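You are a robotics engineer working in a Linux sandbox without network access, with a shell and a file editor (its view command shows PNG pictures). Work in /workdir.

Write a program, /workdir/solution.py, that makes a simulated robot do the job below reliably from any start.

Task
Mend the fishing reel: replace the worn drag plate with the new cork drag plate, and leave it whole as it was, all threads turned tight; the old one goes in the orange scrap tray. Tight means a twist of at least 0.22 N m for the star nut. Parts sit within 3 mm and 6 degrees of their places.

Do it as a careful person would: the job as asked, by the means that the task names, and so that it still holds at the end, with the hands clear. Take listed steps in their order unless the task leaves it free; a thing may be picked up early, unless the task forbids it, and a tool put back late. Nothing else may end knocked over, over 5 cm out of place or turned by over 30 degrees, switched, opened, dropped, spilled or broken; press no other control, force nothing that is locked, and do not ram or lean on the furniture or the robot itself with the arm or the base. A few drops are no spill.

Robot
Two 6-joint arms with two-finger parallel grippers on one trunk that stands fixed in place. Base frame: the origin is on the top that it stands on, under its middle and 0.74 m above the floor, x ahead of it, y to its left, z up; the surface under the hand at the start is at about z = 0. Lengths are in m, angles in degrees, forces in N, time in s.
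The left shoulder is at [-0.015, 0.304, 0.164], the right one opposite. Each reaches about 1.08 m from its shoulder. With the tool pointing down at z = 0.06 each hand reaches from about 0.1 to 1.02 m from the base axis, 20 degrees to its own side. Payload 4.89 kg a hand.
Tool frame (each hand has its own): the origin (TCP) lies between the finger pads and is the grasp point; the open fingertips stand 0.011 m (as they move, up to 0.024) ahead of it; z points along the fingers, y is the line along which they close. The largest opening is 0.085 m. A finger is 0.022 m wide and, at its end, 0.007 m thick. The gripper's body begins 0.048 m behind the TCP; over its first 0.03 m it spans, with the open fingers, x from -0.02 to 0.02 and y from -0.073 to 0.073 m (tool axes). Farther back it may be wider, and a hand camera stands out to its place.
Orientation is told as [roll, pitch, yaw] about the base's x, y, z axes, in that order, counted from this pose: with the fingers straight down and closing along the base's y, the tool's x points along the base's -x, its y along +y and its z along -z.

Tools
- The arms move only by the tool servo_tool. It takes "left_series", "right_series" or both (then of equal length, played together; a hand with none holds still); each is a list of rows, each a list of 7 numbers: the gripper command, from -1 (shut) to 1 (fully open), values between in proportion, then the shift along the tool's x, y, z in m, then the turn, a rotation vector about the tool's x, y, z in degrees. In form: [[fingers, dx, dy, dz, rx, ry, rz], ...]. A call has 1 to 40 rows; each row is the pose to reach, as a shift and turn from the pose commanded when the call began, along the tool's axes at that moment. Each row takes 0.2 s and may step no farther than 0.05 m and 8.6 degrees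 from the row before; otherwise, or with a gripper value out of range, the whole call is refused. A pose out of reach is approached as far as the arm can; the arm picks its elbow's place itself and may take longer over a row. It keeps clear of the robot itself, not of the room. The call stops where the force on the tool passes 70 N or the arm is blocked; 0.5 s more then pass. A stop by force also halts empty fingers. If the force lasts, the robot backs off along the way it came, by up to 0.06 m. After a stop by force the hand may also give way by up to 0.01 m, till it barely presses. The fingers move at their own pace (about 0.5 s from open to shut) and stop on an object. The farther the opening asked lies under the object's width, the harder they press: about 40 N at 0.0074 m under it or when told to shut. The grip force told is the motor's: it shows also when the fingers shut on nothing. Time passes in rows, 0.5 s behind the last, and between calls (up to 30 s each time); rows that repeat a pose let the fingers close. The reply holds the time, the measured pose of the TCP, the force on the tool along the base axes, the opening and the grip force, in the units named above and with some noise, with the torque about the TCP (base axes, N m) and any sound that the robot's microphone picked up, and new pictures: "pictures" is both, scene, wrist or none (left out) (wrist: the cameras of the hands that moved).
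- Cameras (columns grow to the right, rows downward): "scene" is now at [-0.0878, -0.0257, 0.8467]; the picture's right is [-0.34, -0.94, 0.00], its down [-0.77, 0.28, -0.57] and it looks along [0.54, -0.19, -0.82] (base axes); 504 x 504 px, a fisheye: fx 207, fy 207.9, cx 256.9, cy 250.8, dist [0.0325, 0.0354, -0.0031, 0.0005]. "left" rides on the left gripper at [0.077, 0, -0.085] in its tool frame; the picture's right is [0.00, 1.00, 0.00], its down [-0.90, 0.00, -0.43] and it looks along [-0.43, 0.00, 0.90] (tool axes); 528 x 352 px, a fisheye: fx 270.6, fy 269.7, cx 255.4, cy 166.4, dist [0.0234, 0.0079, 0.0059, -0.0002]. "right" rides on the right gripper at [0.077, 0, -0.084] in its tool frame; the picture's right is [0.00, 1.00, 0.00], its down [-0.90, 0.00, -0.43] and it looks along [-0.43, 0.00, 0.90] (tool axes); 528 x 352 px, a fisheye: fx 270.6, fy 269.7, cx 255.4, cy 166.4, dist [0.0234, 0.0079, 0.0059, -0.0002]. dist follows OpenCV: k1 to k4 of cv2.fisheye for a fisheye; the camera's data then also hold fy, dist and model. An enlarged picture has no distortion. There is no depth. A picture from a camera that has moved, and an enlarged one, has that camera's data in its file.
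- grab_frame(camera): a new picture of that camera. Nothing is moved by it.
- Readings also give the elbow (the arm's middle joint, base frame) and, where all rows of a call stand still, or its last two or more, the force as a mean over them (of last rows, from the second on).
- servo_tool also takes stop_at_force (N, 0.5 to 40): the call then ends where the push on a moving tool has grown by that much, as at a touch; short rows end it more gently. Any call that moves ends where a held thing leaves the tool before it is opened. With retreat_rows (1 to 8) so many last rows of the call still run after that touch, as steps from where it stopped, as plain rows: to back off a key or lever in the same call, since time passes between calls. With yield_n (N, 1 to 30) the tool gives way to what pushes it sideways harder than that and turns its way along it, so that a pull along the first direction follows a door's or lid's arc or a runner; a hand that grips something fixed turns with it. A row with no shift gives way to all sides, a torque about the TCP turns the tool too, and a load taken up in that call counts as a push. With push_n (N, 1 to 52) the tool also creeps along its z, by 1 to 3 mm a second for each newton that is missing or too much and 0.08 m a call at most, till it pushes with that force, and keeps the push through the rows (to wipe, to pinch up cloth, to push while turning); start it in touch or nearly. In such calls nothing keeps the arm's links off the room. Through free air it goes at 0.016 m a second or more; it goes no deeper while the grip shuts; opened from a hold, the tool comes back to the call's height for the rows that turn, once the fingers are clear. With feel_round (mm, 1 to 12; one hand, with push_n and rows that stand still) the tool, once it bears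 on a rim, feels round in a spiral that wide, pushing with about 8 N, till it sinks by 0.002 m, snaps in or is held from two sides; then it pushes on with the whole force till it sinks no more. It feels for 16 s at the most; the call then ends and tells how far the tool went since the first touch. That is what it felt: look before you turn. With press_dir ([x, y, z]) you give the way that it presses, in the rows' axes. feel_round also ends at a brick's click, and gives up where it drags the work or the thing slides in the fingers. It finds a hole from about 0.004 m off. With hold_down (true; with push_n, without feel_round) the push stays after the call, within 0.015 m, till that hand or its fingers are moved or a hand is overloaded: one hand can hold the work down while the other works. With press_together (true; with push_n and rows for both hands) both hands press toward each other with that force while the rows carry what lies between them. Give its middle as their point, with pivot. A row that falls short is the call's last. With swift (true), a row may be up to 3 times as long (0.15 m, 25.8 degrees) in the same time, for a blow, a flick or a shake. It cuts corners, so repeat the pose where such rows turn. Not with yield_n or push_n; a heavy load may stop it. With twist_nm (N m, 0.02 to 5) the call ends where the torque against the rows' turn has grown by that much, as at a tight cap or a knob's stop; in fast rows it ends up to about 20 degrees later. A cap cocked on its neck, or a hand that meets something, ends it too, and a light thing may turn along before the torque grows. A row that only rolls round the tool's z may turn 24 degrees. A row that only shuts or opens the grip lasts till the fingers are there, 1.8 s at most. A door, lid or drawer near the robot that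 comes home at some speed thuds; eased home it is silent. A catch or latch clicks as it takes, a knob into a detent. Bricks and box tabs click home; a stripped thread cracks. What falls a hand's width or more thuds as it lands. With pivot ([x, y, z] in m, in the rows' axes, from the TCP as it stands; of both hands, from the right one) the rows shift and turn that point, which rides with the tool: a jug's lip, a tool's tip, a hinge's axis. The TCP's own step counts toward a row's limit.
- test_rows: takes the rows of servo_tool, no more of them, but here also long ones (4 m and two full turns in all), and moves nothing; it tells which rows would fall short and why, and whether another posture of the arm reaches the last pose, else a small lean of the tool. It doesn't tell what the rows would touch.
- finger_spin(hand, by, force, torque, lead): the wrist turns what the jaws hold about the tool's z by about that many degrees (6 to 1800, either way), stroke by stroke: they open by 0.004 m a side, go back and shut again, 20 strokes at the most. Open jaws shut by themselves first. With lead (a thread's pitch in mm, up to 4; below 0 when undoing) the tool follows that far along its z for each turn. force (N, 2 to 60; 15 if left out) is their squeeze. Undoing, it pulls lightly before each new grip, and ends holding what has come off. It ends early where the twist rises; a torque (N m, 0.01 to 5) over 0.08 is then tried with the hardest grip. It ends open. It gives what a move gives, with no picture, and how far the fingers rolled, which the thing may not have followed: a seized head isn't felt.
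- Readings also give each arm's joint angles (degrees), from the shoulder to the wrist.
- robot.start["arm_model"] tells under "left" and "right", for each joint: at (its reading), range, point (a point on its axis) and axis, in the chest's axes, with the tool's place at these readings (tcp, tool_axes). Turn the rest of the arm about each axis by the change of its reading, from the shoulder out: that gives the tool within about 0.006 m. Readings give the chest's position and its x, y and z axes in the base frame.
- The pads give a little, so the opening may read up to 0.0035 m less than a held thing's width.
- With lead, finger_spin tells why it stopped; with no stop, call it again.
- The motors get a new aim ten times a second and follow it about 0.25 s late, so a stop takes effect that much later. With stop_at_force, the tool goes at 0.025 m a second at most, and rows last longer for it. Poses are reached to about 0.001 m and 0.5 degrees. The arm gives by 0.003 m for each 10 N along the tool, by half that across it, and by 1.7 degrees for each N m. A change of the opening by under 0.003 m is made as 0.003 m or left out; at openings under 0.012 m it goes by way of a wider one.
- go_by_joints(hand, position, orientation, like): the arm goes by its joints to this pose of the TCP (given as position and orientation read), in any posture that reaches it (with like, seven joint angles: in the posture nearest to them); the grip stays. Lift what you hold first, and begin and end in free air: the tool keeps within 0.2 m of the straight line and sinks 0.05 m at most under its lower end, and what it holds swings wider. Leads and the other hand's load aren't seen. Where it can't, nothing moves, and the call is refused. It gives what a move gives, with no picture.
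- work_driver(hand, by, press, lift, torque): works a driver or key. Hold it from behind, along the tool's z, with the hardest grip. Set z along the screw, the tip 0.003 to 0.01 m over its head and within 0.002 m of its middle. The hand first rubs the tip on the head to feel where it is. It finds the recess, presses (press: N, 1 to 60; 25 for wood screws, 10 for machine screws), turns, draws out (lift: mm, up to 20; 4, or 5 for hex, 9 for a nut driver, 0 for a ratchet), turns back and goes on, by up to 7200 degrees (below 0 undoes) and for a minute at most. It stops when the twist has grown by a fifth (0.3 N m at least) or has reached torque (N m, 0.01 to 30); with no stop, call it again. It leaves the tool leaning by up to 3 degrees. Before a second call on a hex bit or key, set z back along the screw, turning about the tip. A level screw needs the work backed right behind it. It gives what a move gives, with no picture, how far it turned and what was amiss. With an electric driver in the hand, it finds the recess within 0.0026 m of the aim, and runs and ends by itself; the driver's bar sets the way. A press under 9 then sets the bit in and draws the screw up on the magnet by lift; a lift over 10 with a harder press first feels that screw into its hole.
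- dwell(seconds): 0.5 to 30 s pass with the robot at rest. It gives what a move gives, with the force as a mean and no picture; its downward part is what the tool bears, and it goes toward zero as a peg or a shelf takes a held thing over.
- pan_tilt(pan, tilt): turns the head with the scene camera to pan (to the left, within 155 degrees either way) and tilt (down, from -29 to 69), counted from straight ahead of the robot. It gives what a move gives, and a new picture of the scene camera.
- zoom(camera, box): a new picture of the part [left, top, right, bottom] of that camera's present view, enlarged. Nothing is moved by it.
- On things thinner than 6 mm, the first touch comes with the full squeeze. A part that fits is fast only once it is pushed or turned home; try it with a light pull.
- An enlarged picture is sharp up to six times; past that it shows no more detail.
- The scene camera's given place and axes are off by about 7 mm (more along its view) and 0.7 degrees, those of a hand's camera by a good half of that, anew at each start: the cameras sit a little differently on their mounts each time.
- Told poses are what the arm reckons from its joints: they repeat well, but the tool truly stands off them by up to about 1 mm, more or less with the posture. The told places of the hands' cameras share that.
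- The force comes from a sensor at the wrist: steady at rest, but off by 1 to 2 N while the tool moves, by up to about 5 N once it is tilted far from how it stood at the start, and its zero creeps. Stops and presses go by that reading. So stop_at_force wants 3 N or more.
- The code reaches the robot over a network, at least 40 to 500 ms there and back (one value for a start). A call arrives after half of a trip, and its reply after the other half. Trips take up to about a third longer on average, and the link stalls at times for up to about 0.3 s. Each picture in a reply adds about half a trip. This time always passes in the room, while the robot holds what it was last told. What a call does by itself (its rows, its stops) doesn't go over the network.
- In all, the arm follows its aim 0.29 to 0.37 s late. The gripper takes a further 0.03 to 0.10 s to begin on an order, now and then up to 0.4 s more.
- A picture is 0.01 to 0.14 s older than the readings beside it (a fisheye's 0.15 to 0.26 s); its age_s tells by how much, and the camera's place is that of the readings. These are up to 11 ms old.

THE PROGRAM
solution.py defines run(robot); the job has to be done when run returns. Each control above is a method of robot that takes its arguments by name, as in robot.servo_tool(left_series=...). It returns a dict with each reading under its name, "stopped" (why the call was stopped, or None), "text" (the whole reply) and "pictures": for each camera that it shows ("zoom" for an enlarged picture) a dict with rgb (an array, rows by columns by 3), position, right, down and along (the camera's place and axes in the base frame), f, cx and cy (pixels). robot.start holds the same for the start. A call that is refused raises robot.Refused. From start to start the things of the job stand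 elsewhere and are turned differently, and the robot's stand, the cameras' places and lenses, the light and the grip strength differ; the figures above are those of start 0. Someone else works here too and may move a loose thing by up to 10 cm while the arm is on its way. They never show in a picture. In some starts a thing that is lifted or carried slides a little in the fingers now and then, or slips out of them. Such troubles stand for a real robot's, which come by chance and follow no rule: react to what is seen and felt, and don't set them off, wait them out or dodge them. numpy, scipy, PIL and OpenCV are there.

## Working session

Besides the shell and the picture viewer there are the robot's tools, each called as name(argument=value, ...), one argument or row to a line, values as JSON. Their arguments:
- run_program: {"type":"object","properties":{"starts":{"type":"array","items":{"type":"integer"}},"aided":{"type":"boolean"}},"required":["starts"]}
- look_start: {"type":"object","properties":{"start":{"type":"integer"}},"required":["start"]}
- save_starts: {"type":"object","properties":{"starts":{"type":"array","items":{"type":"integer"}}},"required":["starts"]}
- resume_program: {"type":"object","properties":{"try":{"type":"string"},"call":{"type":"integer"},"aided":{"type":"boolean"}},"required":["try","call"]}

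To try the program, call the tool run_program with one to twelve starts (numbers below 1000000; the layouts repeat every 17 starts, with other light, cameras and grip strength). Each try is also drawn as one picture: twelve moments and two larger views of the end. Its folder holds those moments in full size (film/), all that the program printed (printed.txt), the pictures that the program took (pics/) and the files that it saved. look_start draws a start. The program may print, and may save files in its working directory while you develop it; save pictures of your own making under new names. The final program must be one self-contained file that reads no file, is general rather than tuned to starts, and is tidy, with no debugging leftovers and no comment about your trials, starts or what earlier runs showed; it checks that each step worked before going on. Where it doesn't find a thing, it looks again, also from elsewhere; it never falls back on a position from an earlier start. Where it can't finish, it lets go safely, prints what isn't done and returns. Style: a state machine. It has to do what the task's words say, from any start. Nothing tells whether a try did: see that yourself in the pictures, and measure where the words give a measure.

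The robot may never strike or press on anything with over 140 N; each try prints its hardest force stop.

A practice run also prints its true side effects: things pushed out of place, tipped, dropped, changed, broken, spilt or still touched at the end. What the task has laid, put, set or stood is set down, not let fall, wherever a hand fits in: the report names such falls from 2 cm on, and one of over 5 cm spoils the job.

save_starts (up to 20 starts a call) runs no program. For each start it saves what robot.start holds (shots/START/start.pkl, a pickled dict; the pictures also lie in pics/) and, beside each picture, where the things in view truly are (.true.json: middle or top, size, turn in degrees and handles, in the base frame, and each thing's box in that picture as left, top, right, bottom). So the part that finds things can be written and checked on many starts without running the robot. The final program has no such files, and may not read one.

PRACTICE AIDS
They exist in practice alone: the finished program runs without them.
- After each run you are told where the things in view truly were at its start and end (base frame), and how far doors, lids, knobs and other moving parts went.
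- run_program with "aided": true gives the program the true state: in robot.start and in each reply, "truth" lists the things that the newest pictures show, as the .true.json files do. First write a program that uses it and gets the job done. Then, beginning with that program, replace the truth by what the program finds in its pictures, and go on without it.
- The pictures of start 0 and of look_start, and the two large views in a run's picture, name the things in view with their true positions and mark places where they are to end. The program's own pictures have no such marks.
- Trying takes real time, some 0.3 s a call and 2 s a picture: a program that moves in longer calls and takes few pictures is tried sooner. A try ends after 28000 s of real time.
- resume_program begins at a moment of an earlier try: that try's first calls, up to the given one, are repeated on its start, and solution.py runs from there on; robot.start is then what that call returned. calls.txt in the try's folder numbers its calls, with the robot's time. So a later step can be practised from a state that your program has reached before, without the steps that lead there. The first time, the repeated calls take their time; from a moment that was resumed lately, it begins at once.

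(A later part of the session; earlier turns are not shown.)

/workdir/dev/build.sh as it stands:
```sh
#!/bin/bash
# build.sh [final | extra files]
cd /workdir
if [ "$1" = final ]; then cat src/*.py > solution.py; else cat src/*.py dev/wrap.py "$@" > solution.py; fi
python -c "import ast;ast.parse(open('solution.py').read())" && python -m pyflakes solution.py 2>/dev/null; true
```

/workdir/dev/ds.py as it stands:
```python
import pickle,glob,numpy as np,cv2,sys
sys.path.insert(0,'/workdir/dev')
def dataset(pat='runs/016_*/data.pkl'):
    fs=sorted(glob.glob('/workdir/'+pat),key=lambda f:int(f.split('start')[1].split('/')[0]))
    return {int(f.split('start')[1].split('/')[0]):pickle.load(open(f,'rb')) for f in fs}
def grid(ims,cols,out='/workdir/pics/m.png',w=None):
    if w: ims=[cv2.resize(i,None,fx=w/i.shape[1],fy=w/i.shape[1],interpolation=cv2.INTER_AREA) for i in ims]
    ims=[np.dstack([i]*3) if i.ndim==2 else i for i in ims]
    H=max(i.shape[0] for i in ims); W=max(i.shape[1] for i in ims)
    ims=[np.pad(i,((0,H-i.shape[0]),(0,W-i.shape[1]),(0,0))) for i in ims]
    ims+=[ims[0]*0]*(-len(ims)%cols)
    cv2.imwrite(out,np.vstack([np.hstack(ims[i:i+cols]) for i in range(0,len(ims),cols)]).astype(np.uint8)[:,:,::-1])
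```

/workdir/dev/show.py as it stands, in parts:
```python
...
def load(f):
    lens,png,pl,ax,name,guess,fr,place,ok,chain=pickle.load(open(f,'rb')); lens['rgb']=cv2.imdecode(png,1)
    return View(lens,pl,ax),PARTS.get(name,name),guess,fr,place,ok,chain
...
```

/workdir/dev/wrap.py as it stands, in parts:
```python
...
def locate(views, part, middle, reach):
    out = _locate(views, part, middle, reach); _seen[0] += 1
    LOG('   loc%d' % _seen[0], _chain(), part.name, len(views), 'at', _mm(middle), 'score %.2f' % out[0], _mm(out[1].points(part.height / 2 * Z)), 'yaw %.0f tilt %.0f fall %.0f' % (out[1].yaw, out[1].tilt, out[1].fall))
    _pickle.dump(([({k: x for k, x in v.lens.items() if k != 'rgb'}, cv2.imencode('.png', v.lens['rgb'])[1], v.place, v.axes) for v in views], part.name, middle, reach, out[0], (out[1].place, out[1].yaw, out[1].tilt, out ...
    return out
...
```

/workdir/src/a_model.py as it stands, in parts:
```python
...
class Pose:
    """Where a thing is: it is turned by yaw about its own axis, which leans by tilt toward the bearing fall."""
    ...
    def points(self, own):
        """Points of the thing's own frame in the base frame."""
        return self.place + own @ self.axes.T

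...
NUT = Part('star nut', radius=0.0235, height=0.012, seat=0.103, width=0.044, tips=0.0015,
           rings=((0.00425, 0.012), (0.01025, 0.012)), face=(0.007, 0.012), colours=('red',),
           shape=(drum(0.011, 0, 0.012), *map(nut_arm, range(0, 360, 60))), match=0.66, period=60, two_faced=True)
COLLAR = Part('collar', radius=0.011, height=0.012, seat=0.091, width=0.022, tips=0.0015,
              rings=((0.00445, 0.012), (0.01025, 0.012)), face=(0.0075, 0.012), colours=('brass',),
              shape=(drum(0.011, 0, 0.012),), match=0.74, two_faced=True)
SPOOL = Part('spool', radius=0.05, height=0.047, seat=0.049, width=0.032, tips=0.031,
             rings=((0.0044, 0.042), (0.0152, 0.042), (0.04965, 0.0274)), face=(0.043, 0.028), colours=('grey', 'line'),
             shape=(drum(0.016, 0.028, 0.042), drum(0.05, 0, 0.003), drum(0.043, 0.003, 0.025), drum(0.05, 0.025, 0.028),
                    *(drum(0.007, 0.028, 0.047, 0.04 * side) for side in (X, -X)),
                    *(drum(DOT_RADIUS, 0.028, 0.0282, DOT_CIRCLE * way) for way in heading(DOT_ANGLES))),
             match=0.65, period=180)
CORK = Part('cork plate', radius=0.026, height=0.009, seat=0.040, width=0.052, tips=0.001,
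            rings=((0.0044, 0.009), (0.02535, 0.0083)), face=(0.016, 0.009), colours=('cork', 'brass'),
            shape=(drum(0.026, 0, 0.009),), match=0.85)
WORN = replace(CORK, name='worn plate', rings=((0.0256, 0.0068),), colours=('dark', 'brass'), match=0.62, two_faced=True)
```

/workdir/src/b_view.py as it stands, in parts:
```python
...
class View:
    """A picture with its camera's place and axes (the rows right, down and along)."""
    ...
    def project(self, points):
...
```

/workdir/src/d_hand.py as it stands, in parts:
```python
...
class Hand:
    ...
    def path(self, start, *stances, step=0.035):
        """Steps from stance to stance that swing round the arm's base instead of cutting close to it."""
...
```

```bash
cd /workdir; for d in runs/027_*; do echo == $d; grep -n -E "^   face|^== " $d/log.txt | cut -c1-150 | sed -e "s/'scrap.*//" | tail -22 | awk '{printf "%s | ", $0} END {print ""}' | cut -c1-1500; done; cat dev/wrap.py | head -70
```

```text
== runs/027_start0
215:== put_on collar call 235 | 222:== check_seat collar call 242 | 224:== fetch star nut call 243 | 228:   face star nut False 0.04531056806445122 tilt {'new cork': 0, 'reel spo': 0, 'brass co': 0, 'star nut': 0,  | 229:== turn_over star nut call 248 | 234:== park star nut call 254 | 240:== fetch star nut call 260 | 243:   face star nut False 0.04531056806445122 tilt {'new cork': 0, 'reel spo': 0, 'brass co': 0, 'star nut': 180,  | 249:== put_on star nut call 269 | 254:== screw star nut call 274 | 257:== lift_off star nut call 276 | 260:== park star nut call 278 | 266:== fetch star nut call 284 | 269:   face star nut True 0.04531056806445122 tilt {'new cork': 0, 'reel spo': 0, 'brass co': 0, 'star nut': 180,  | 270:== turn_over star nut call 288 | 275:== park star nut call 294 | 278:==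 recover star nut call 296 | 290:== fetch star nut call 317 | 293:   face star nut False 0.04531056806445122 tilt {'new cork': 0, 'reel spo': 0, 'brass co': 0, 'star nut': 0,  | 299:== put_on star nut call 326 | 304:== screw star nut call 331 | 350:== finish star nut call 376 | 
== runs/027_start3
237:== check_seat collar call 267 | 239:== fetch star nut call 268 | 243:   face star nut False 0.045551516115665436 tilt {'new cork': 0, 'reel spo': 0, 'brass co': 0, 'star nut': 0,  | 244:== turn_over star nut call 273 | 249:== park star nut call 279 | 256:== recover star nut call 285 | 267:== fetch star nut call 305 | 270:   face star nut False 0.045551516115665436 tilt {'new cork': 0, 'reel spo': 0, 'brass co': 0, 'star nut': 180,  | 276:== put_on star nut call 314 | 281:== screw star nut call 319 | 284:== lift_off star nut call 321 | 287:== park star nut call 323 | 293:== fetch star nut call 329 | 296:   face star nut True 0.045551516115665436 tilt {'new cork': 0, 'reel spo': 0, 'brass co': 0, 'star nut': 180,  | 297:== turn_over star nut call 333 | 305:== park star nut call 342 | 312:== recover star nut call 348 | 323:== fetch star nut call 368 | 326:   face star nut False 0.045551516115665436 tilt {'new cork': 0, 'reel spo': 0, 'brass co': 0, 'star nut': 0,  | 332:== put_on star nut call 377 | 337:== screw star nut call 382 | 384:== finish star nut call 428 | 
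== runs/027_start6
223:== put_on collar call 243 | 230:== check_seat collar call 250 | 232:== fetch star nut call 251 | 236:   face star nut False 0.042593322694301605 tilt {'new cork': 0, 'reel spo': 0, 'brass co': 0, 'star nut': 0,  | 237:== turn_over star nut call 256 | 242:== park star nut call 262 | 248:== fetch star nut call 268 | 251:   face star nut False 0.042593322694301605 tilt {'new cork': 0, 'reel spo': 0, 'brass co': 0, 'star nut': 180,  | 257:== put_on star nut call 277 | 262:== screw star nut call 282 | 265:== lift_off star nut call 284 | 268:== park star nut call 286 | 274:== fetch star nut call 292 | 277:   face star nut True 0.042593322694301605 tilt {'new cork': 0, 'reel spo': 0, 'brass co': 0, 'star nut': 180,  | 278:== turn_over star nut call 296 | 283:== park star nut call 302 | 290:== recover star nut call 308 | 301:== fetch star nut call 328 | 304:   face star nut False 0.042593322694301605 tilt {'new cork': 0, 'reel spo': 0, 'brass co': 0, 'star nut': 0,  | 310:== put_on star nut call 337 | 315:== screw star nut call 342 | 361:== finish star nut call 387 | 


# ======== dev logging (not part of the final program)
import sys as _sys, pickle as _pickle, traceback as _tb
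_log = open('log.txt', 'w'); _n = [0]; _seen = [0]
def LOG(*a): print(*a, file=_log, flush=True)
def _mm(v): return '[' + ' '.join('%.1f' % (1000 * x) for x in v) + ']'
def _chain():
    f, names = _sys._getframe(2), []
    while f and f.f_code.co_name != 'run':
        if not f.f_code.co_name.startswith(('_', '<')) and f.f_code.co_name != 'play': names.append(f.f_code.co_name)
        f = f.f_back
    return '/'.join(names[::-1])
class _Proxy:
    def __init__(s, r): s.r = r; s.start = r.start; s.Refused = r.Refused; s.t = 0; s.tests = 0; s.truth = {}
    def __getattr__(s, name):
        def _call(**kw):
            r = getattr(s.r, name)(**kw); _n[0] += 1
            for t in r.get('truth', []): s.truth[t['name']] = t
            if name == 'test_rows':
                if 'every row' not in r['text']: LOG(_n[0], '  test', r['text'][:150].replace('\n', ' '))
            elif 'right_position' in r:
                s.t = r['t']
                extra = [l for l in r['text'].split('\n') if l and not l.startswith(('left_', 'right_', 'chest', 'head', 't:', 'stopped', 'right joints', 'left joints'))]
                LOG(_n[0], '%.1f' % r['t'], _chain(), len(kw.get('right_series', [])), {k: v for k, v in kw.items() if 'series' not in k and k not in ('pictures', 'hand', 'position', 'like', 'orientation', 'press_dir')} or '', _mm(r['right_position']), r['right_orientation'], 'F', r['right_ft_force'], 'T', r['right_ft_torque'], 'w%.1f' % (1000 * r['right_grip_width']), 'f%.0f' % r['right_finger_force'], 'j%.0f' % r['right_joint angles'][6], r['stopped'] or '', ' '.join(extra))
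            return r
        return _call
_see_part = see_part
def see_part(view, part, guess, freedoms, *a, **k):
    pose = _see_part(view, part, guess, freedoms, *a, **k); _seen[0] += 1
    place, edge = fit_rings(view, part.rings, guess, freedoms)
    LOG('   see%d' % _seen[0], _chain(), part.name, 'OK' if pose else 'NO', _mm(place), 'off', _mm(place - guess), 'edge %s col %.2f' % (np.round(edge, 2), colour_share(view, part, place)), 'yaw %.1f' % pose.yaw if pose else '')
    _pickle.dump(({k: v for k, v in view.lens.items() if k != 'rgb'}, cv2.imencode('.png', view.lens['rgb'])[1], view.place, view.axes, part.name, guess, freedoms, place, pose is not None, _chain()), open('see%03d.pkl' % _seen[0], 'wb'))
    return pose
_locate = locate
def locate(views, part, middle, reach):
    out = _locate(views, part, middle, reach); _seen[0] += 1
    LOG('   loc%d' % _seen[0], _chain(), part.name, len(views), 'at', _mm(middle), 'score %.2f' % out[0], _mm(out[1].points(part.height / 2 * Z)), 'yaw %.0f tilt %.0f fall %.0f' % (out[1].yaw, out[1].tilt, out[1].fall))
    _pickle.dump(([({k: x for k, x in v.lens.items() if k != 'rgb'}, cv2.imencode('.png', v.lens['rgb'])[1], v.place, v.axes) for v in views], part.name, middle, reach, out[0], (out[1].place, out[1].yaw, out[1].tilt, out[1].fall)), open('loc%03d.pkl' % _seen[0], 'wb'))
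    return out
_likely = likely_places
def likely_places(views, part, near, leaflet):
    out = _likely(views, part, near, leaflet); _seen[0] += 1; LOG('   likely%d' % _seen[0], part.name, len(views), ' '.join(map(_mm, out[:5])))
    _pickle.dump(([({k: x for k, x in v.lens.items() if k != 'rgb'}, cv2.imencode('.png', v.lens['rgb'])[1], v.place, v.axes) for v in views], part.name, near, (leaflet.place, leaflet.yaw)), open('lik%03d.pkl' % _seen[0], 'wb'))
    return out
_fit_mount = fit_mount
def fit_mount(hand, shots, reel):
    out = _fit_mount(hand, shots, reel); LOG('   mount', _mm(hand.mount_error[:3]), np.round(np.degrees(hand.mount_error[3:]), 2), _mm(out[0].place), '%.2f misfit %.3f' % (out[0].yaw, 1000 * out[1])); return out
_trail = []
def _state(name):
    f = getattr(Job, name)
    def _g(self, *a):
        LOG('==', name, self.part.name, 'call', _n[0]); _trail.append(name + ':' + self.part.name[:4] if name in ('rescue', 'give_up', 'turn_over') else '')
        try: return f(self, *a)
        except Exception as e:
            LOG('!!', name, repr(e)); _trail.append('%s@%s:%s' % (type(e).__name__, name, self.part.name[:4])); raise
    setattr(Job, name, _g)
for _s in 'survey calibrate unscrew screw take_off lift_off park scrap fetch turn_over put_on check_seat recover rescue back_off finish give_up'.split(): _state(_s)
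def run(robot):
    p = _Proxy(robot); job = Job(p)
    try: (experiment if 'experiment' in globals() else Job.run)(job)
    except Exception: LOG(_tb.format_exc()); print(_tb.format_exc()[-900:])
    print('t=%.0f calls=%d setbacks=%d' % (p.t, _n[0], job.setbacks), ' '.join(filter(None, _trail))[:500])
```

```bash
cd /workdir; dev/build.sh; tail -5 solution.py
```

```text
def run(robot):
    p = _Proxy(robot); job = Job(p)
    try: (experiment if 'experiment' in globals() else Job.run)(job)
    except Exception: LOG(_tb.format_exc()); print(_tb.format_exc()[-900:])
    print('t=%.0f calls=%d setbacks=%d' % (p.t, _n[0], job.setbacks), ' '.join(filter(None, _trail))[:500])
```

run_program(
  starts=[100,101,102,103,104,105,106,107,108,109,110,111],
)

```text
start 100: the program ran to its end; ended at 424 s after 247 calls; force stops 0; side effects: none; picture: runs/028_start100/film.png
truly, at the start (base frame, m): new cork drag plate middle [0.374, -0.213, 0.005], turned -74.0 degrees; reel spool middle [0.18, -0.102, 0.072], turned -45.0 degrees; brass collar middle [0.18, -0.102, 0.097], turned -45.0 degrees; star nut middle [0.18, -0.102, 0.109], turned -45.0 degrees; scrap top [0.218, -0.322, 0.004], turned 0.0 degrees; reel leaflet middle [0.421, -0.029, 0.133], turned -47.0 degrees; blue fishing line spool middle [0.742, -0.191, 0.011], turned -45.0 degrees
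truly, at the end (base frame, m): new cork drag plate middle [0.18, -0.102, 0.045], turned -47.0 degrees; reel spool middle [0.18, -0.103, 0.072], turned -45.0 degrees; brass collar middle [0.181, -0.102, 0.097], turned -135.0 degrees; star nut middle [0.18, -0.102, 0.109], turned -176.0 degrees; worn drag plate middle [0.218, -0.323, 0.009], turned -90.0 degrees; scrap top [0.218, -0.322, 0.004], turned 0.0 degrees; reel leaflet middle [0.421, -0.029, 0.133], turned -47.0 degrees; orange scrap tray middle [0.218, -0.322, 0.01], turned 0.0 degrees
Done: the cork plate is in, the star nut is tight and the worn plate lies in the tray.
t=424 calls=247 setbacks=0

start 101: the program ran to its end; ended at 568 s after 337 calls; force stops 0; side effects: none; picture: runs/028_start101/film.png
truly, at the start (base frame, m): new cork drag plate middle [0.198, -0.337, 0.005], turned -119.0 degrees; reel spool middle [0.305, -0.15, 0.072], turned -90.0 degrees; brass collar middle [0.305, -0.15, 0.097], turned -90.0 degrees; star nut middle [0.305, -0.15, 0.109], turned -90.0 degrees; scrap top [0.332, -0.506, 0.004], turned -86.0 degrees; reel leaflet middle [0.576, -0.243, 0.133], turned -103.0 degrees; orange scrap tray middle [0.332, -0.506, 0.01], turned -86.0 degrees; blue fishing line spool middle [0.64, -0.61, 0.011], turned -90.0 degrees
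truly, at the end (base frame, m): new cork drag plate middle [0.305, -0.15, 0.045], turned -93.0 degrees; reel spool middle [0.305, -0.15, 0.072], turned -90.0 degrees; brass collar middle [0.305, -0.15, 0.097], turned -149.0 degrees; star nut middle [0.305, -0.15, 0.109], turned 92.0 degrees; worn drag plate middle [0.331, -0.504, 0.009], turned 165.0 degrees; scrap top [0.332, -0.506, 0.004], turned -86.0 degrees; reel leaflet middle [0.576, -0.243, 0.133], turned -103.0 degrees
Done: the cork plate is in, the star nut is tight and the worn plate lies in the tray.
t=568 calls=337 setbacks=2 Slipped@put_on:cork rescue:cork Slipped@put_on:coll

start 102: the program ran to its end; ended at 484 s after 314 calls; force stops 0; side effects: none; picture: runs/028_start102/film.png
truly, at the start (base frame, m): new cork drag plate middle [0.234, -0.204, 0.005], turned 114.0 degrees; reel spool middle [0.18, -0.102, 0.072], turned -45.0 degrees; brass collar middle [0.18, -0.102, 0.097], turned -45.0 degrees; star nut middle [0.18, -0.102, 0.109], turned -45.0 degrees; scrap top [0.364, -0.412, 0.004], turned -47.0 degrees; orange scrap tray middle [0.364, -0.412, 0.01], turned -47.0 degrees; reel leaflet middle [0.37, 0.003, 0.133], turned -47.0 degrees; blue fishing line spool middle [0.742, -0.191, 0.011], turned -45.0 degrees
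truly, at the end (base frame, m): new cork drag plate middle [0.181, -0.102, 0.045], turned 128.0 degrees; reel spool middle [0.18, -0.102, 0.072], turned -45.0 degrees; brass collar middle [0.18, -0.103, 0.097], turned -44.0 degrees; star nut middle [0.18, -0.102, 0.109], turned -176.0 degrees; worn drag plate middle [0.367, -0.414, 0.009], turned -123.0 degrees; scrap top [0.364, -0.412, 0.004], turned -47.0 degrees; reel leaflet middle [0.37, 0.003, 0.133], turned -47.0 degrees
Done: the cork plate is in, the star nut is tight and the worn plate lies in the tray.
t=484 calls=314 setbacks=2 Slipped@fetch:cork rescue:cork rescue:cork

start 103: the program ran to its end; ended at 505 s after 273 calls; force stops 0; side effects: none; picture: runs/028_start103/film.png
truly, at the start (base frame, m): new cork drag plate middle [0.166, -0.323, 0.005], turned 158.0 degrees; reel spool middle [0.251, -0.173, 0.072], turned -45.0 degrees; brass collar middle [0.251, -0.173, 0.097], turned -45.0 degrees; star nut middle [0.251, -0.173, 0.109], turned -45.0 degrees; scrap top [0.473, -0.453, 0.004], turned -31.0 degrees; reel leaflet middle [0.427, 0.029, 0.133], turned -34.0 degrees; orange scrap tray middle [0.473, -0.453, 0.01], turned -31.0 degrees
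truly, at the end (base frame, m): new cork drag plate middle [0.251, -0.174, 0.045], turned -173.0 degrees; reel spool middle [0.251, -0.173, 0.072], turned -45.0 degrees; brass collar middle [0.251, -0.173, 0.097], turned -45.0 degrees; star nut middle [0.251, -0.173, 0.109], turned 157.0 degrees; worn drag plate middle [0.475, -0.455, 0.009], turned -119.0 degrees; scrap top [0.473, -0.453, 0.004], turned -31.0 degrees; reel leaflet middle [0.427, 0.029, 0.133], turned -34.0 degrees
Done: the cork plate is in, the star nut is tight and the worn plate lies in the tray.
t=505 calls=273 setbacks=1 Slipped@fetch:spoo

start 104: the program ran to its end; ended at 478 s after 255 calls; force stops 0; side effects: none; picture: runs/028_start104/film.png
truly, at the start (base frame, m): new cork drag plate middle [0.21, -0.312, 0.005], turned -141.0 degrees; reel spool middle [0.251, -0.173, 0.072], turned -45.0 degrees; brass collar middle [0.251, -0.173, 0.097], turned -45.0 degrees; star nut middle [0.251, -0.173, 0.109], turned -45.0 degrees; scrap top [0.45, -0.386, 0.004], turned -51.0 degrees; reel leaflet middle [0.472, 0.055, 0.133], turned -31.0 degrees; blue fishing line spool middle [0.813, -0.262, 0.011], turned -45.0 degrees; orange scrap tray middle [0.45, -0.386, 0.01], turned -51.0 degrees
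truly, at the end (base frame, m): new cork drag plate middle [0.251, -0.173, 0.045], turned -111.0 degrees; reel spool middle [0.251, -0.173, 0.072], turned -45.0 degrees; brass collar middle [0.251, -0.173, 0.097], turned -45.0 degrees; star nut middle [0.251, -0.173, 0.109], turned 149.0 degrees; worn drag plate middle [0.451, -0.388, 0.009], turned -90.0 degrees; scrap top [0.45, -0.386, 0.004], turned -51.0 degrees; reel leaflet middle [0.472, 0.055, 0.133], turned -31.0 degrees; orange scrap tray middle [0.45, -0.386, 0.01], turned -51.0 degrees
Done: the cork plate is in, the star nut is tight and the worn plate lies in the tray.
t=478 calls=255 setbacks=0

start 105: the program ran to its end; ended at 441 s after 257 calls; force stops 0; side effects: none; picture: runs/028_start105/film.png
truly, at the start (base frame, m): new cork drag plate middle [0.242, -0.333, 0.005], turned -58.0 degrees; reel spool middle [0.251, -0.173, 0.072], turned -45.0 degrees; brass collar middle [0.251, -0.173, 0.097], turned -45.0 degrees; star nut middle [0.251, -0.173, 0.109], turned -45.0 degrees; scrap top [0.566, -0.314, 0.004], turned -30.0 degrees; reel leaflet middle [0.511, 0.038, 0.133], turned -46.0 degrees; orange scrap tray middle [0.566, -0.314, 0.01], turned -30.0 degrees
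truly, at the end (base frame, m): new cork drag plate middle [0.251, -0.173, 0.045], turned -12.0 degrees; reel spool middle [0.251, -0.174, 0.072], turned -45.0 degrees; brass collar middle [0.251, -0.173, 0.097], turned -45.0 degrees; star nut middle [0.251, -0.173, 0.109], turned 148.0 degrees; worn drag plate middle [0.568, -0.314, 0.009], turned -75.0 degrees; scrap top [0.566, -0.314, 0.004], turned -30.0 degrees; reel leaflet middle [0.511, 0.038, 0.133], turned -46.0 degrees
Done: the cork plate is in, the star nut is tight and the worn plate lies in the tray.
t=441 calls=257 setbacks=0

start 106: the program ran to its end; ended at 425 s after 254 calls; force stops 0; side effects: none; picture: runs/028_start106/film.png
truly, at the start (base frame, m): new cork drag plate middle [0.074, -0.278, 0.005], turned -114.0 degrees; reel spool middle [0.18, -0.102, 0.072], turned -45.0 degrees; brass collar middle [0.18, -0.102, 0.097], turned -45.0 degrees; star nut middle [0.18, -0.102, 0.109], turned -45.0 degrees; scrap top [0.307, -0.201, 0.004], turned -89.0 degrees; reel leaflet middle [0.39, 0.008, 0.133], turned -42.0 degrees; blue fishing line spool middle [0.742, -0.191, 0.011], turned -45.0 degrees; orange scrap tray middle [0.307, -0.201, 0.01], turned -89.0 degrees
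truly, at the end (base frame, m): reel spool middle [0.18, -0.102, 0.072], turned -45.0 degrees; brass collar middle [0.181, -0.102, 0.097], turned -91.0 degrees; star nut middle [0.18, -0.102, 0.109], turned -179.0 degrees; worn drag plate middle [0.307, -0.201, 0.009], turned -75.0 degrees; scrap top [0.307, -0.201, 0.004], turned -89.0 degrees; reel leaflet middle [0.39, 0.008, 0.133], turned -42.0 degrees; orange scrap tray middle [0.307, -0.201, 0.01], turned -89.0 degrees
Done: the cork plate is in, the star nut is tight and the worn plate lies in the tray.
t=425 calls=254 setbacks=0

start 107: the program ran to its end; ended at 466 s after 249 calls; force stops 0; side effects: none; picture: runs/028_start107/film.png
truly, at the start (base frame, m): new cork drag plate middle [0.209, -0.178, 0.005], turned 154.0 degrees; reel spool middle [0.18, -0.102, 0.072], turned -45.0 degrees; brass collar middle [0.18, -0.102, 0.097], turned -45.0 degrees; star nut middle [0.18, -0.102, 0.109], turned -45.0 degrees; scrap top [0.332, -0.334, 0.004], turned -157.0 degrees; reel leaflet middle [0.362, 0.034, 0.133], turned -50.0 degrees; blue fishing line spool middle [0.742, -0.191, 0.011], turned -45.0 degrees; orange scrap tray middle [0.332, -0.334, 0.01], turned -157.0 degrees
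truly, at the end (base frame, m): new cork drag plate middle [0.181, -0.103, 0.045], turned 170.0 degrees; reel spool middle [0.18, -0.103, 0.072], turned -45.0 degrees; brass collar middle [0.181, -0.102, 0.097], turned -45.0 degrees; star nut middle [0.18, -0.102, 0.109], turned 179.0 degrees; worn drag plate middle [0.334, -0.335, 0.009], turned -60.0 degrees; scrap top [0.332, -0.334, 0.004], turned -157.0 degrees; reel leaflet middle [0.362, 0.034, 0.133], turned -50.0 degrees; orange scrap tray middle [0.332, -0.334, 0.01], turned -157.0 degrees
Done: the cork plate is in, the star nut is tight and the worn plate lies in the tray.
t=466 calls=249 setbacks=0

start 108: the program ran to its end; ended at 472 s after 279 calls; force stops 0; side effects: none; picture: runs/028_start108/film.png
truly, at the start (base frame, m): new cork drag plate middle [0.255, -0.245, 0.005], turned -8.0 degrees; reel spool middle [0.305, -0.1, 0.072], turned -90.0 degrees; brass collar middle [0.305, -0.1, 0.097], turned -90.0 degrees; star nut middle [0.305, -0.1, 0.109], turned -90.0 degrees; scrap top [0.425, -0.448, 0.004], turned -85.0 degrees; reel leaflet middle [0.616, -0.102, 0.133], turned -103.0 degrees; orange scrap tray middle [0.425, -0.448, 0.01], turned -85.0 degrees; blue fishing line spool middle [0.64, -0.56, 0.011], turned -90.0 degrees
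truly, at the end (base frame, m): new cork drag plate middle [0.305, -0.1, 0.045], turned 5.0 degrees; reel spool middle [0.305, -0.099, 0.072], turned -90.0 degrees; brass collar middle [0.305, -0.1, 0.097], turned -96.0 degrees; star nut middle [0.305, -0.1, 0.109], turned 107.0 degrees; worn drag plate middle [0.425, -0.448, 0.009], turned -150.0 degrees; scrap top [0.425, -0.448, 0.004], turned -85.0 degrees; reel leaflet middle [0.616, -0.102, 0.133], turned -103.0 degrees
Done: the cork plate is in, the star nut is tight and the worn plate lies in the tray.
t=472 calls=279 setbacks=2 Slipped@lift_off:coll Slipped@lift_off:coll

start 109: the program ran to its end; ended at 437 s after 287 calls; force stops 0; side effects: none; picture: runs/028_start109/film.png
truly, at the start (base frame, m): new cork drag plate middle [0.182, -0.325, 0.005], turned 142.0 degrees; reel spool middle [0.251, -0.173, 0.072], turned -45.0 degrees; brass collar middle [0.251, -0.173, 0.097], turned -45.0 degrees; star nut middle [0.251, -0.173, 0.109], turned -45.0 degrees; scrap top [0.461, -0.292, 0.004], turned -129.0 degrees; reel leaflet middle [0.529, -0.001, 0.133], turned -43.0 degrees; orange scrap tray middle [0.461, -0.292, 0.01], turned -129.0 degrees; blue fishing line spool middle [0.813, -0.261, 0.011], turned -45.0 degrees
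truly, at the end (base frame, m): new cork drag plate middle [0.251, -0.174, 0.045], turned 160.0 degrees; reel spool middle [0.251, -0.174, 0.072], turned -45.0 degrees; brass collar middle [0.251, -0.173, 0.097], turned -44.0 degrees; star nut middle [0.251, -0.173, 0.109], turned 148.0 degrees; worn drag plate middle [0.464, -0.293, 0.009], turned -75.0 degrees; scrap top [0.461, -0.292, 0.004], turned -129.0 degrees; orange scrap tray middle [0.461, -0.292, 0.01], turned -129.0 degrees; reel leaflet middle [0.529, -0.001, 0.133], turned -43.0 degrees
Done: the cork plate is in, the star nut is tight and the worn plate lies in the tray.
t=437 calls=287 setbacks=1 Slipped@fetch:cork

start 110: the program ran to its end; ended at 411 s after 250 calls; force stops 0; side effects: none; picture: runs/028_start110/film.png
truly, at the start (base frame, m): new cork drag plate middle [0.091, -0.048, 0.005], turned -162.0 degrees; reel spool middle [0.18, -0.102, 0.072], turned -45.0 degrees; brass collar middle [0.18, -0.102, 0.097], turned -45.0 degrees; star nut middle [0.18, -0.102, 0.109], turned -45.0 degrees; scrap top [0.262, -0.331, 0.004], turned 47.0 degrees; reel leaflet middle [0.308, 0.075, 0.133], turned -36.0 degrees; blue fishing line spool middle [0.742, -0.191, 0.011], turned -45.0 degrees
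truly, at the end (base frame, m): reel spool middle [0.18, -0.103, 0.072], turned -45.0 degrees; brass collar middle [0.18, -0.102, 0.097], turned -45.0 degrees; star nut middle [0.18, -0.102, 0.109], turned 177.0 degrees; worn drag plate middle [0.264, -0.332, 0.009], turned -134.0 degrees; scrap top [0.262, -0.331, 0.004], turned 47.0 degrees; reel leaflet middle [0.308, 0.075, 0.133], turned -36.0 degrees; orange scrap tray middle [0.262, -0.331, 0.01], turned 47.0 degrees
Done: the cork plate is in, the star nut is tight and the worn plate lies in the tray.
t=411 calls=250 setbacks=0

start 111: the program ran to its end; ended at 606 s after 311 calls; force stops 0; side effects: none; picture: runs/028_start111/film.png
truly, at the start (base frame, m): new cork drag plate middle [0.239, -0.23, 0.005], turned -173.0 degrees; reel spool middle [0.305, -0.15, 0.072], turned -90.0 degrees; brass collar middle [0.305, -0.15, 0.097], turned -90.0 degrees; star nut middle [0.305, -0.15, 0.109], turned -90.0 degrees; scrap top [0.369, -0.412, 0.004], turned -152.0 degrees; orange scrap tray middle [0.369, -0.412, 0.01], turned -152.0 degrees; blue fishing line spool middle [0.64, -0.61, 0.011], turned -90.0 degrees; reel leaflet middle [0.639, -0.18, 0.133], turned -89.0 degrees
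truly, at the end (base frame, m): new cork drag plate middle [0.305, -0.15, 0.045], turned -160.0 degrees; reel spool middle [0.305, -0.15, 0.072], turned -91.0 degrees; brass collar middle [0.305, -0.15, 0.097], turned -151.0 degrees; star nut middle [0.305, -0.15, 0.109], turned 92.0 degrees; worn drag plate middle [0.369, -0.413, 0.009], turned -135.0 degrees; scrap top [0.369, -0.412, 0.004], turned -152.0 degrees; reel leaflet middle [0.639, -0.18, 0.133], turned -89.0 degrees; orange scrap tray middle [0.369, -0.412, 0.01], turned -152.0 degrees
Done: the cork plate is in, the star nut is tight and the worn plate lies in the tray.
t=606 calls=311 setbacks=2 Slipped@put_on:spoo Slipped@fetch:coll
```

```bash
cd /workdir; cat dev/lg.py; python dev/lg.py 028_start102 'Slipped' 3 62 | cut -c1-210
```

```text
"""lg.py RUN pattern before after : compact log around a pattern"""
import sys, re
run, pat = sys.argv[1], sys.argv[2]
b, a = (int(sys.argv[3]), int(sys.argv[4])) if len(sys.argv) > 4 else (6, 30)
L = open('runs/%s/log.txt' % run).read().split('\n')
keep = set()
for i, l in enumerate(L):
    if re.search(pat, l): keep |= set(range(max(i - b, 0), min(i + a + 1, len(L))))
last = -1
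for i in sorted(keep):
    l = L[i]
    l = re.sub(r" T \[[^\]]*\]", "", l) if 'tighten' not in l else l
    l = re.sub(r"\{'stop_at_force': ([\d.]+)\}", r"sf\1", l)
    l = l.replace('stopped in row', 'STOP').replace(' (right hand)', '').replace('/travel/go', '/tg').replace('/set_fingers', '/sf')
    if i != last + 1: print('...')
    print(l[:170]); last = i
...
== fetch cork plate call 133
136 216.8 fetch/approach/tg 10  [225.3 -201.9 52.1] [0.0, 0.1, 74.8] F [0.3, 0.3, 0.2] w70.0 f0 j-51  
   see15 fetch/look_again/see_lying/see cork plate NO [228.9 -191.1 0.0] off [3.3 11.2 0.0] edge [0.02 0.04] col 0.00 
!! fetch Slipped()
== recover cork plate call 137
138 218.1 recover/rise/go 2  [225.1 -202.3 81.5] [0.0, 0.0, 74.9] F [1.0, 0.5, -0.7] w70.0 f0 j-51  
140 220.1 recover/search/viewpoints/face/tg 6  [221.3 -161.2 197.1] [-0.3, 19.9, 89.8] F [0.5, 1.1, -0.2] w70.0 f0 j-44  
143 222.6 recover/search/viewpoints/face/tg 8  [333.2 -140.8 178.0] [0.0, 0.2, 120.1] F [0.6, 1.0, -0.3] w70.0 f0 j-94  
146 226.1 recover/search/viewpoints/face/tg 13  [163.8 -94.7 177.6] [0.0, 0.1, -150.2] F [0.7, 0.5, -0.3] w70.0 f0 j-161  
   likely16 cork plate 3 [246.0 -146.0 4.5] [250.0 -70.0 24.5] [226.0 -106.0 114.5] [298.0 -246.0 4.5] [210.0 -26.0 14.5]
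149 230.3 recover/search/examine/viewpoints/face/tg 11  [208.1 -128.7 107.5] [-0.3, 20.0, 149.8] F [-0.5, 0.4, 1.2] w70.0 f0 j-96  
152 232.0 recover/search/examine/viewpoints/face/tg 4  [281.9 -112.5 100.8] [0.0, -0.2, 150.0] F [-0.3, 0.5, -0.2] w70.0 f0 j-117  
155 234.7 recover/search/examine/viewpoints/face/tg 9  [184.1 -84.9 100.3] [0.1, 0.0, -149.9] F [0.6, 0.4, -0.7] w70.0 f0 j-162  
   loc17 recover/search/examine cork plate 3 at [246.0 -146.0 4.5] score 0.95 [246.8 -145.2 7.9] yaw 0 tilt 9 fall -159
== rescue cork plate call 156
159 243.5 rescue/approach/tg 11  [248.5 -152.3 56.6] [-6.8, -9.6, 151.6] F [0.6, 0.6, -0.8] w70.0 f0 j-130  
160 244.3 rescue/grip/settle 0  [248.5 -152.2 56.7] [-6.8, -9.5, 151.6] F [0.5, 0.7, -0.7] w70.0 f0 j-130  
161 246.8 rescue/grip/probe 9 sf8.0 [246.4 -147.4 27.5] [-6.8, -9.5, 151.6] F [0.0, 0.4, -1.2] w70.0 f0 j-129  
162 248.3 rescue/grip/shut/sf 1  [245.2 -150.6 31.9] [-6.7, -8.8, 151.7] F [-6.2, -15.6, 15.9] w25.5 f24 j-129  
163 250.6 rescue/grip/release/sf 1  [245.2 -150.6 31.7] [-6.6, -8.6, 151.6] F [0.5, 0.3, -0.9] w70.0 f0 j-129  
164 253.1 rescue/grip/probe 9 sf12.0 [249.0 -153.2 56.5] [-6.5, -9.5, 151.6] F [0.3, 0.2, -1.6] w70.0 f0 j-130  
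== recover cork plate call 164
165 254.1 recover/rise/go 2  [249.0 -152.8 87.1] [-6.5, -9.5, 151.6] F [0.7, 0.3, -1.5] w70.0 f0 j-130  
167 256.7 recover/face/tg 9  [97.2 -103.1 109.5] [-0.2, -0.3, 119.9] F [1.4, 0.5, -0.4] w70.0 f0 j-62  
   see18 recover/see_on_spindle/see cork plate NO [180.6 -102.4 51.0] off [0.6 0.2 7.0] edge [0.18 0.03] col 0.00 
170 259.2 recover/search/viewpoints/face/tg 7  [222.6 -111.6 197.5] [-0.2, 20.0, 119.8] F [-0.3, 0.8, 0.6] w70.0 f0 j-66  
173 261.6 recover/search/viewpoints/face/tg 8  [329.9 -111.9 178.2] [-0.2, -0.2, 150.1] F [0.2, 0.8, -0.3] w70.0 f0 j-120  
176 264.3 recover/search/viewpoints/face/tg 9  [185.3 -37.3 178.0] [0.0, 0.0, -150.2] F [1.3, 0.5, 0.2] w70.0 f0 j-157  
   likely19 cork plate 3 [234.0 -166.0 4.5] [246.0 -66.0 14.5] [218.0 -26.0 4.5] [306.0 -82.0 114.5] [302.0 -246.0 4.5]
179 268.6 recover/search/examine/viewpoints/face/tg 11  [196.6 -148.7 107.3] [-0.2, 19.9, 149.7] F [0.6, 0.6, 1.3] w70.0 f0 j-97  
182 270.3 recover/search/examine/viewpoints/face/tg 4  [269.9 -132.7 101.2] [-0.2, 0.2, 149.9] F [0.4, 0.7, -0.2] w70.0 f0 j-118  
185 273.0 recover/search/examine/viewpoints/face/tg 9  [172.2 -104.3 100.9] [-0.2, 0.1, -150.0] F [0.9, 0.3, -0.4] w70.0 f0 j-163  
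   loc20 recover/search/examine cork plate 3 at [234.0 -166.0 4.5] score 1.00 [237.4 -166.0 6.2] yaw 0 tilt 5 fall -143
== rescue cork plate call 186
189 282.0 rescue/approach/tg 12  [234.0 -168.3 54.0] [-5.2, 0.7, 134.9] F [0.9, 0.8, 0.7] w70.0 f0 j-106  
190 282.9 rescue/grip/settle 0  [234.0 -168.3 54.0] [-5.2, 0.8, 135.0] F [0.9, 0.7, 0.4] w70.0 f0 j-106  
191 285.4 rescue/grip/probe 9 sf8.0 [236.1 -166.8 23.6] [-5.2, 0.8, 135.0] F [0.6, -0.1, 0.0] w70.0 f0 j-106  
192 287.1 rescue/grip/shut/sf 1  [236.1 -166.8 23.9] [-5.1, 0.9, 135.0] F [0.5, 0.4, -0.3] w51.5 f25 j-106  
193 289.6 rescue/probe 9 sf12.0 [234.5 -168.3 53.2] [-5.0, 0.9, 135.0] F [0.8, 0.1, -0.8] w51.5 f24 j-106  
== park cork plate call 193
195 293.7 park/set_down/tg 16  [499.4 -250.3 52.4] [-0.3, 0.2, 104.9] F [0.5, 0.6, -1.0] w51.5 f25 j-100  
196 296.1 park/set_down/probe 11 sf4.0 [500.1 -250.1 26.3] [0.1, -0.1, 104.9] F [0.9, 1.0, -0.1] w51.5 f24 j-100 STOP 9: the force on the tool changed by as much as was a
197 297.2 park/set_down/release/sf 1  [500.1 -250.1 26.2] [0.1, -0.1, 104.9] F [0.7, 0.9, -0.4] w70.3 f0 j-100  
198 298.2 park/set_down/rise/go 2  [499.9 -250.1 56.0] [0.1, -0.1, 104.9] F [0.7, 0.7, -0.4] w70.3 f0 j-100  
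   see21 park/look_again/see_lying/see cork plate OK [500.5 -249.1 0.0] off [0.5 1.1 0.0] edge [0.79 0.73] col 1.00 yaw 0.0
== fetch cork plate call 199
202 300.1 fetch/approach/tg 3  [500.8 -249.4 51.3] [0.1, -0.1, 90.0] F [0.2, 0.2, 0.1] w70.3 f0 j-85  
   see22 fetch/look_again/see_lying/see cork plate OK [500.6 -248.9 0.0] off [0.1 0.2 0.0] edge [0.79 0.73] col 1.00 yaw 0.0
205 301.3 fetch/grip/settle 0  [500.9 -249.5 51.3] [0.1, -0.1, 90.1] F [0.2, 0.6, -0.1] w70.3 f0 j-85  
206 303.8 fetch/grip/probe 9 sf8.0 [501.1 -248.7 21.8] [0.1, -0.1, 90.1] F [0.6, 0.6, -0.3] w70.3 f0 j-85  
207 305.5 fetch/grip/shut/sf 1  [501.1 -248.7 21.9] [0.1, -0.1, 90.1] F [0.8, 0.5, -0.5] w51.5 f25 j-85  
208 306.6 fetch/go 2  [500.3 -248.7 41.4] [0.2, -0.1, 90.0] F [0.7, 0.4, -1.1] w51.5 f25 j-85  
   see23 fetch/check_hold/see cork plate OK [500.1 -248.9 19.7] off [-0.1 -0.0 0.2] edge [0.71 0.62] col 1.00 yaw 0.0
== put_on cork plate call 209
211 311.7 put_on/tg 20  [179.7 -102.4 149.4] [-0.1, -0.2, 134.8] F [1.1, 0.9, -1.0] w51.5 f25 j-89  
   see24 put_on/check_hold/see cork plate OK [179.7 -102.6 127.7] off [-0.0 -0.0 -0.1] edge [0.75 0.5 ] col 1.00 yaw 0.0
213 312.7 put_on/slide_down/settle 0  [179.9 -102.4 149.4] [-0.1, -0.2, 134.8] F [1.2, 1.0, -1.1] w51.5 f25 j-89  
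214 317.8 put_on/slide_down/probe 22 sf4.0 [179.9 -102.2 67.3] [-0.1, -0.2, 134.8] F [0.7, 0.3, -0.3] w51.5 f25 j-89  
215 318.9 put_on/release/sf 1  [179.9 -102.2 67.3] [-0.1, -0.2, 134.8] F [0.4, 0.4, 0.3] w70.8 f0 j-89  
216 320.0 put_on/rise/go 2  [179.8 -102.3 97.8] [-0.1, -0.2, 134.8] F [0.2, 0.6, -0.4] w70.8 f0 j-89  
== check_seat cork plate call 216
   see25 check_seat/see_on_spindle/see cork plate OK [180.4 -102.4 40.0] off [0.4 0.2 -4.0] edge [0.28 0.66] col 1.00 yaw 0.0
== fetch spool call 217
218 321.3 fetch/release/sf 1  [179.8 -102.3 97.7] [-0.1, -0.2, 134.8] F [0.5, 0.2, -0.3] w49.6 f0 j-89  
221 323.9 fetch/approach/tg 9  [380.0 -261.4 84.1] [0.0, 0.0, 89.9] F [0.4, 0.4, -0.6] w49.6 f0 j-86  
   see26 fetch/look_again/see_lying/see spool OK [379.9 -260.9 0.0] off [-0.2 -0.3 0.0] edge [0.81 0.47 0.61] col 0.90 yaw 89.8
```

```bash
cd /workdir; cat dev/show.py | head -40; python dev/show.py 028_start102 17 20
```

```text
import sys; sys.path.insert(0,'dev')
from ds import *
exec(''.join(open(f).read() for f in sorted(glob.glob('src/*.py'))))
PARTS={p.name:p for p in (NUT,COLLAR,SPOOL,WORN,CORK)}
def load(f):
    lens,png,pl,ax,name,guess,fr,place,ok,chain=pickle.load(open(f,'rb')); lens['rgb']=cv2.imdecode(png,1)
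    return View(lens,pl,ax),PARTS.get(name,name),guess,fr,place,ok,chain
def overlay(v,part,pl,text=''):
    im=(255*(v.lens['rgb']/255.)**.7).astype(np.uint8).copy()
    for r,h in getattr(part,'rings',()):
        for u in v.project(pl+h*Z+r*heading(np.arange(0,360,15.))): cv2.circle(im,tuple(int(round(a)) for a in u),1,(255,0,255),-1)
    cv2.putText(im,text,(4,22),0,.7,(255,255,0),2); return im
if __name__=='__main__':
    ims=[]
    for a in sys.argv[1:]:
        if 'start' in a: run=a; continue
        v,part,g,fr,pl,ok,ch=load('runs/%s/see%03d.pkl'%(run,int(a))); ims.append(overlay(v,part,pl,'%s %s %s'%(run,a,ok)))
    grid(ims,min(len(ims),4),w=400 if len(ims)>3 else 528)Traceback (most recent call last):
  File "/workdir/dev/show.py", line 17, in <module>
    v,part,g,fr,pl,ok,ch=load('runs/%s/see%03d.pkl'%(run,int(a))); ims.append(overlay(v,part,pl,'%s %s %s'%(run,a,ok)))
                         ~~~~^^^^^^^^^^^^^^^^^^^^^^^^^^^^^^^^^^^^
  File "/workdir/dev/show.py", line 6, in load
    lens,png,pl,ax,name,guess,fr,place,ok,chain=pickle.load(open(f,'rb')); lens['rgb']=cv2.imdecode(png,1)
                                                            ~~~~^^^^^^^^
FileNotFoundError: [Errno 2] No such file or directory: 'runs/028_start102/see017.pkl'
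```

View /workdir/pics/m.png

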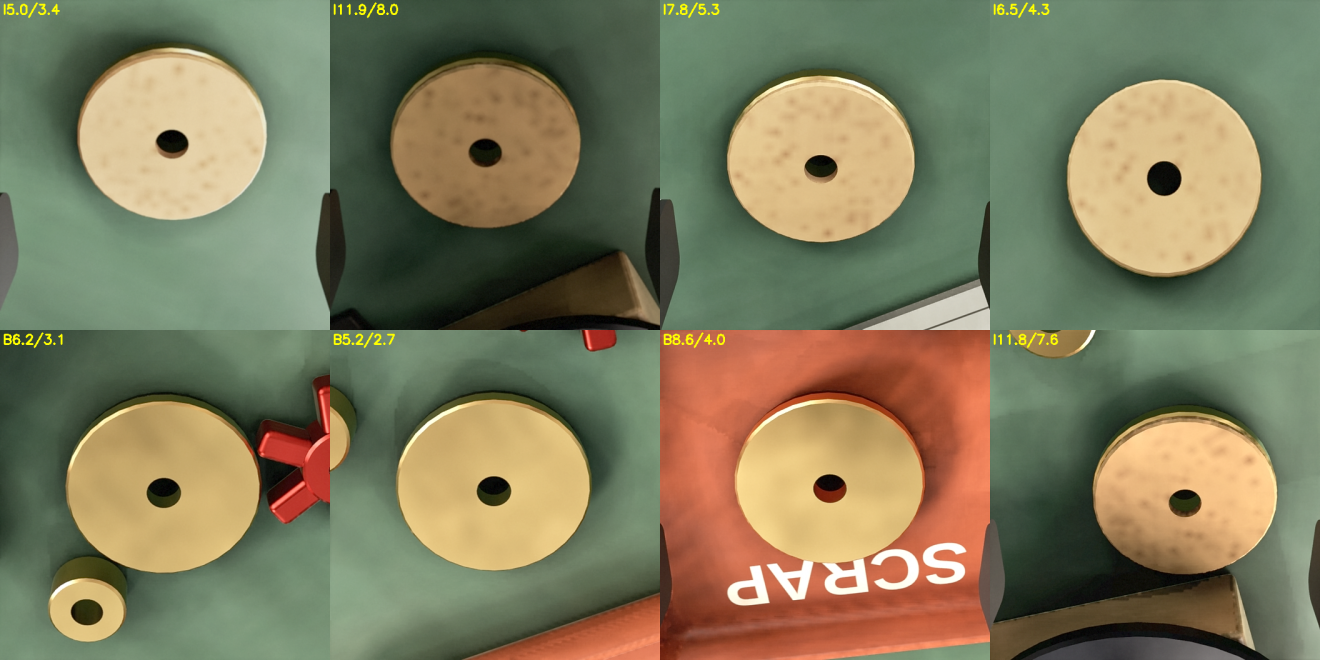

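```bash
cd /workdir; ls dev; cat > dev/showloc.py <<'E'
"""showloc.py RUN n.. : the views of a locate() with the fitted shape"""
import sys; sys.path.insert(0,'dev')
from ds import *
exec(''.join(open(f).read() for f in sorted(glob.glob('src/*.py'))))
PARTS={p.name:p for p in (NUT,COLLAR,SPOOL,WORN,CORK)}
def loadloc(run,n):
    vs,name,middle,reach,score,pose=pickle.load(open('runs/%s/loc%03d.pkl'%(run,n),'rb')); views=[]
    for lens,png,pl,ax in vs: lens['rgb']=cv2.imdecode(png,1); views.append(View(lens,pl,ax))
    return views,PARTS[name],middle,reach,score,Pose(*pose)
def draw(v,part,pose,text):
    im=(255*(v.lens['rgb']/255.)**.7).astype(np.uint8).copy()
    for u in v.project(pose.points(np.array(part.shape).reshape(-1,3))): cv2.circle(im,tuple(int(round(a)) for a in u),1,(255,0,255),-1)
    cv2.putText(im,text,(4,22),0,.7,(255,255,0),2); return im
if __name__=='__main__':
    ims=[]
    for a in sys.argv[1:]:
        if 'start' in a: run=a; continue
        views,part,middle,reach,score,pose=loadloc(run,int(a))
        ims+=[draw(v,part,pose,'%s %.2f t%.0f'%(a,score,pose.tilt)) for v in (views*2)[:3]]
    grid(ims,3,w=400)
E
python dev/showloc.py 028_start102 17 20
```

```text
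base.py
build.sh
cal1.py
dd.py
ds.py
e1.py
e10.py
e11.py
e12.py
e13.py
e2.py
e3.py
e4.py
e5.py
e6.py
e7.py
e8.py
e9.py
ed.py
lg.py
meas.py
meas2.py
mont.py
show.py
src_v1
tm1.py
tm2.py
top.py
tr1.py
tr2.py
tr3.py
tr4.py
tr5.py
tv1.py
tv2.py
tv3.py
tv4.py
tv5.py
wrap.py
x1.py
x2.py
x3.py
x4.py
x5.py
```

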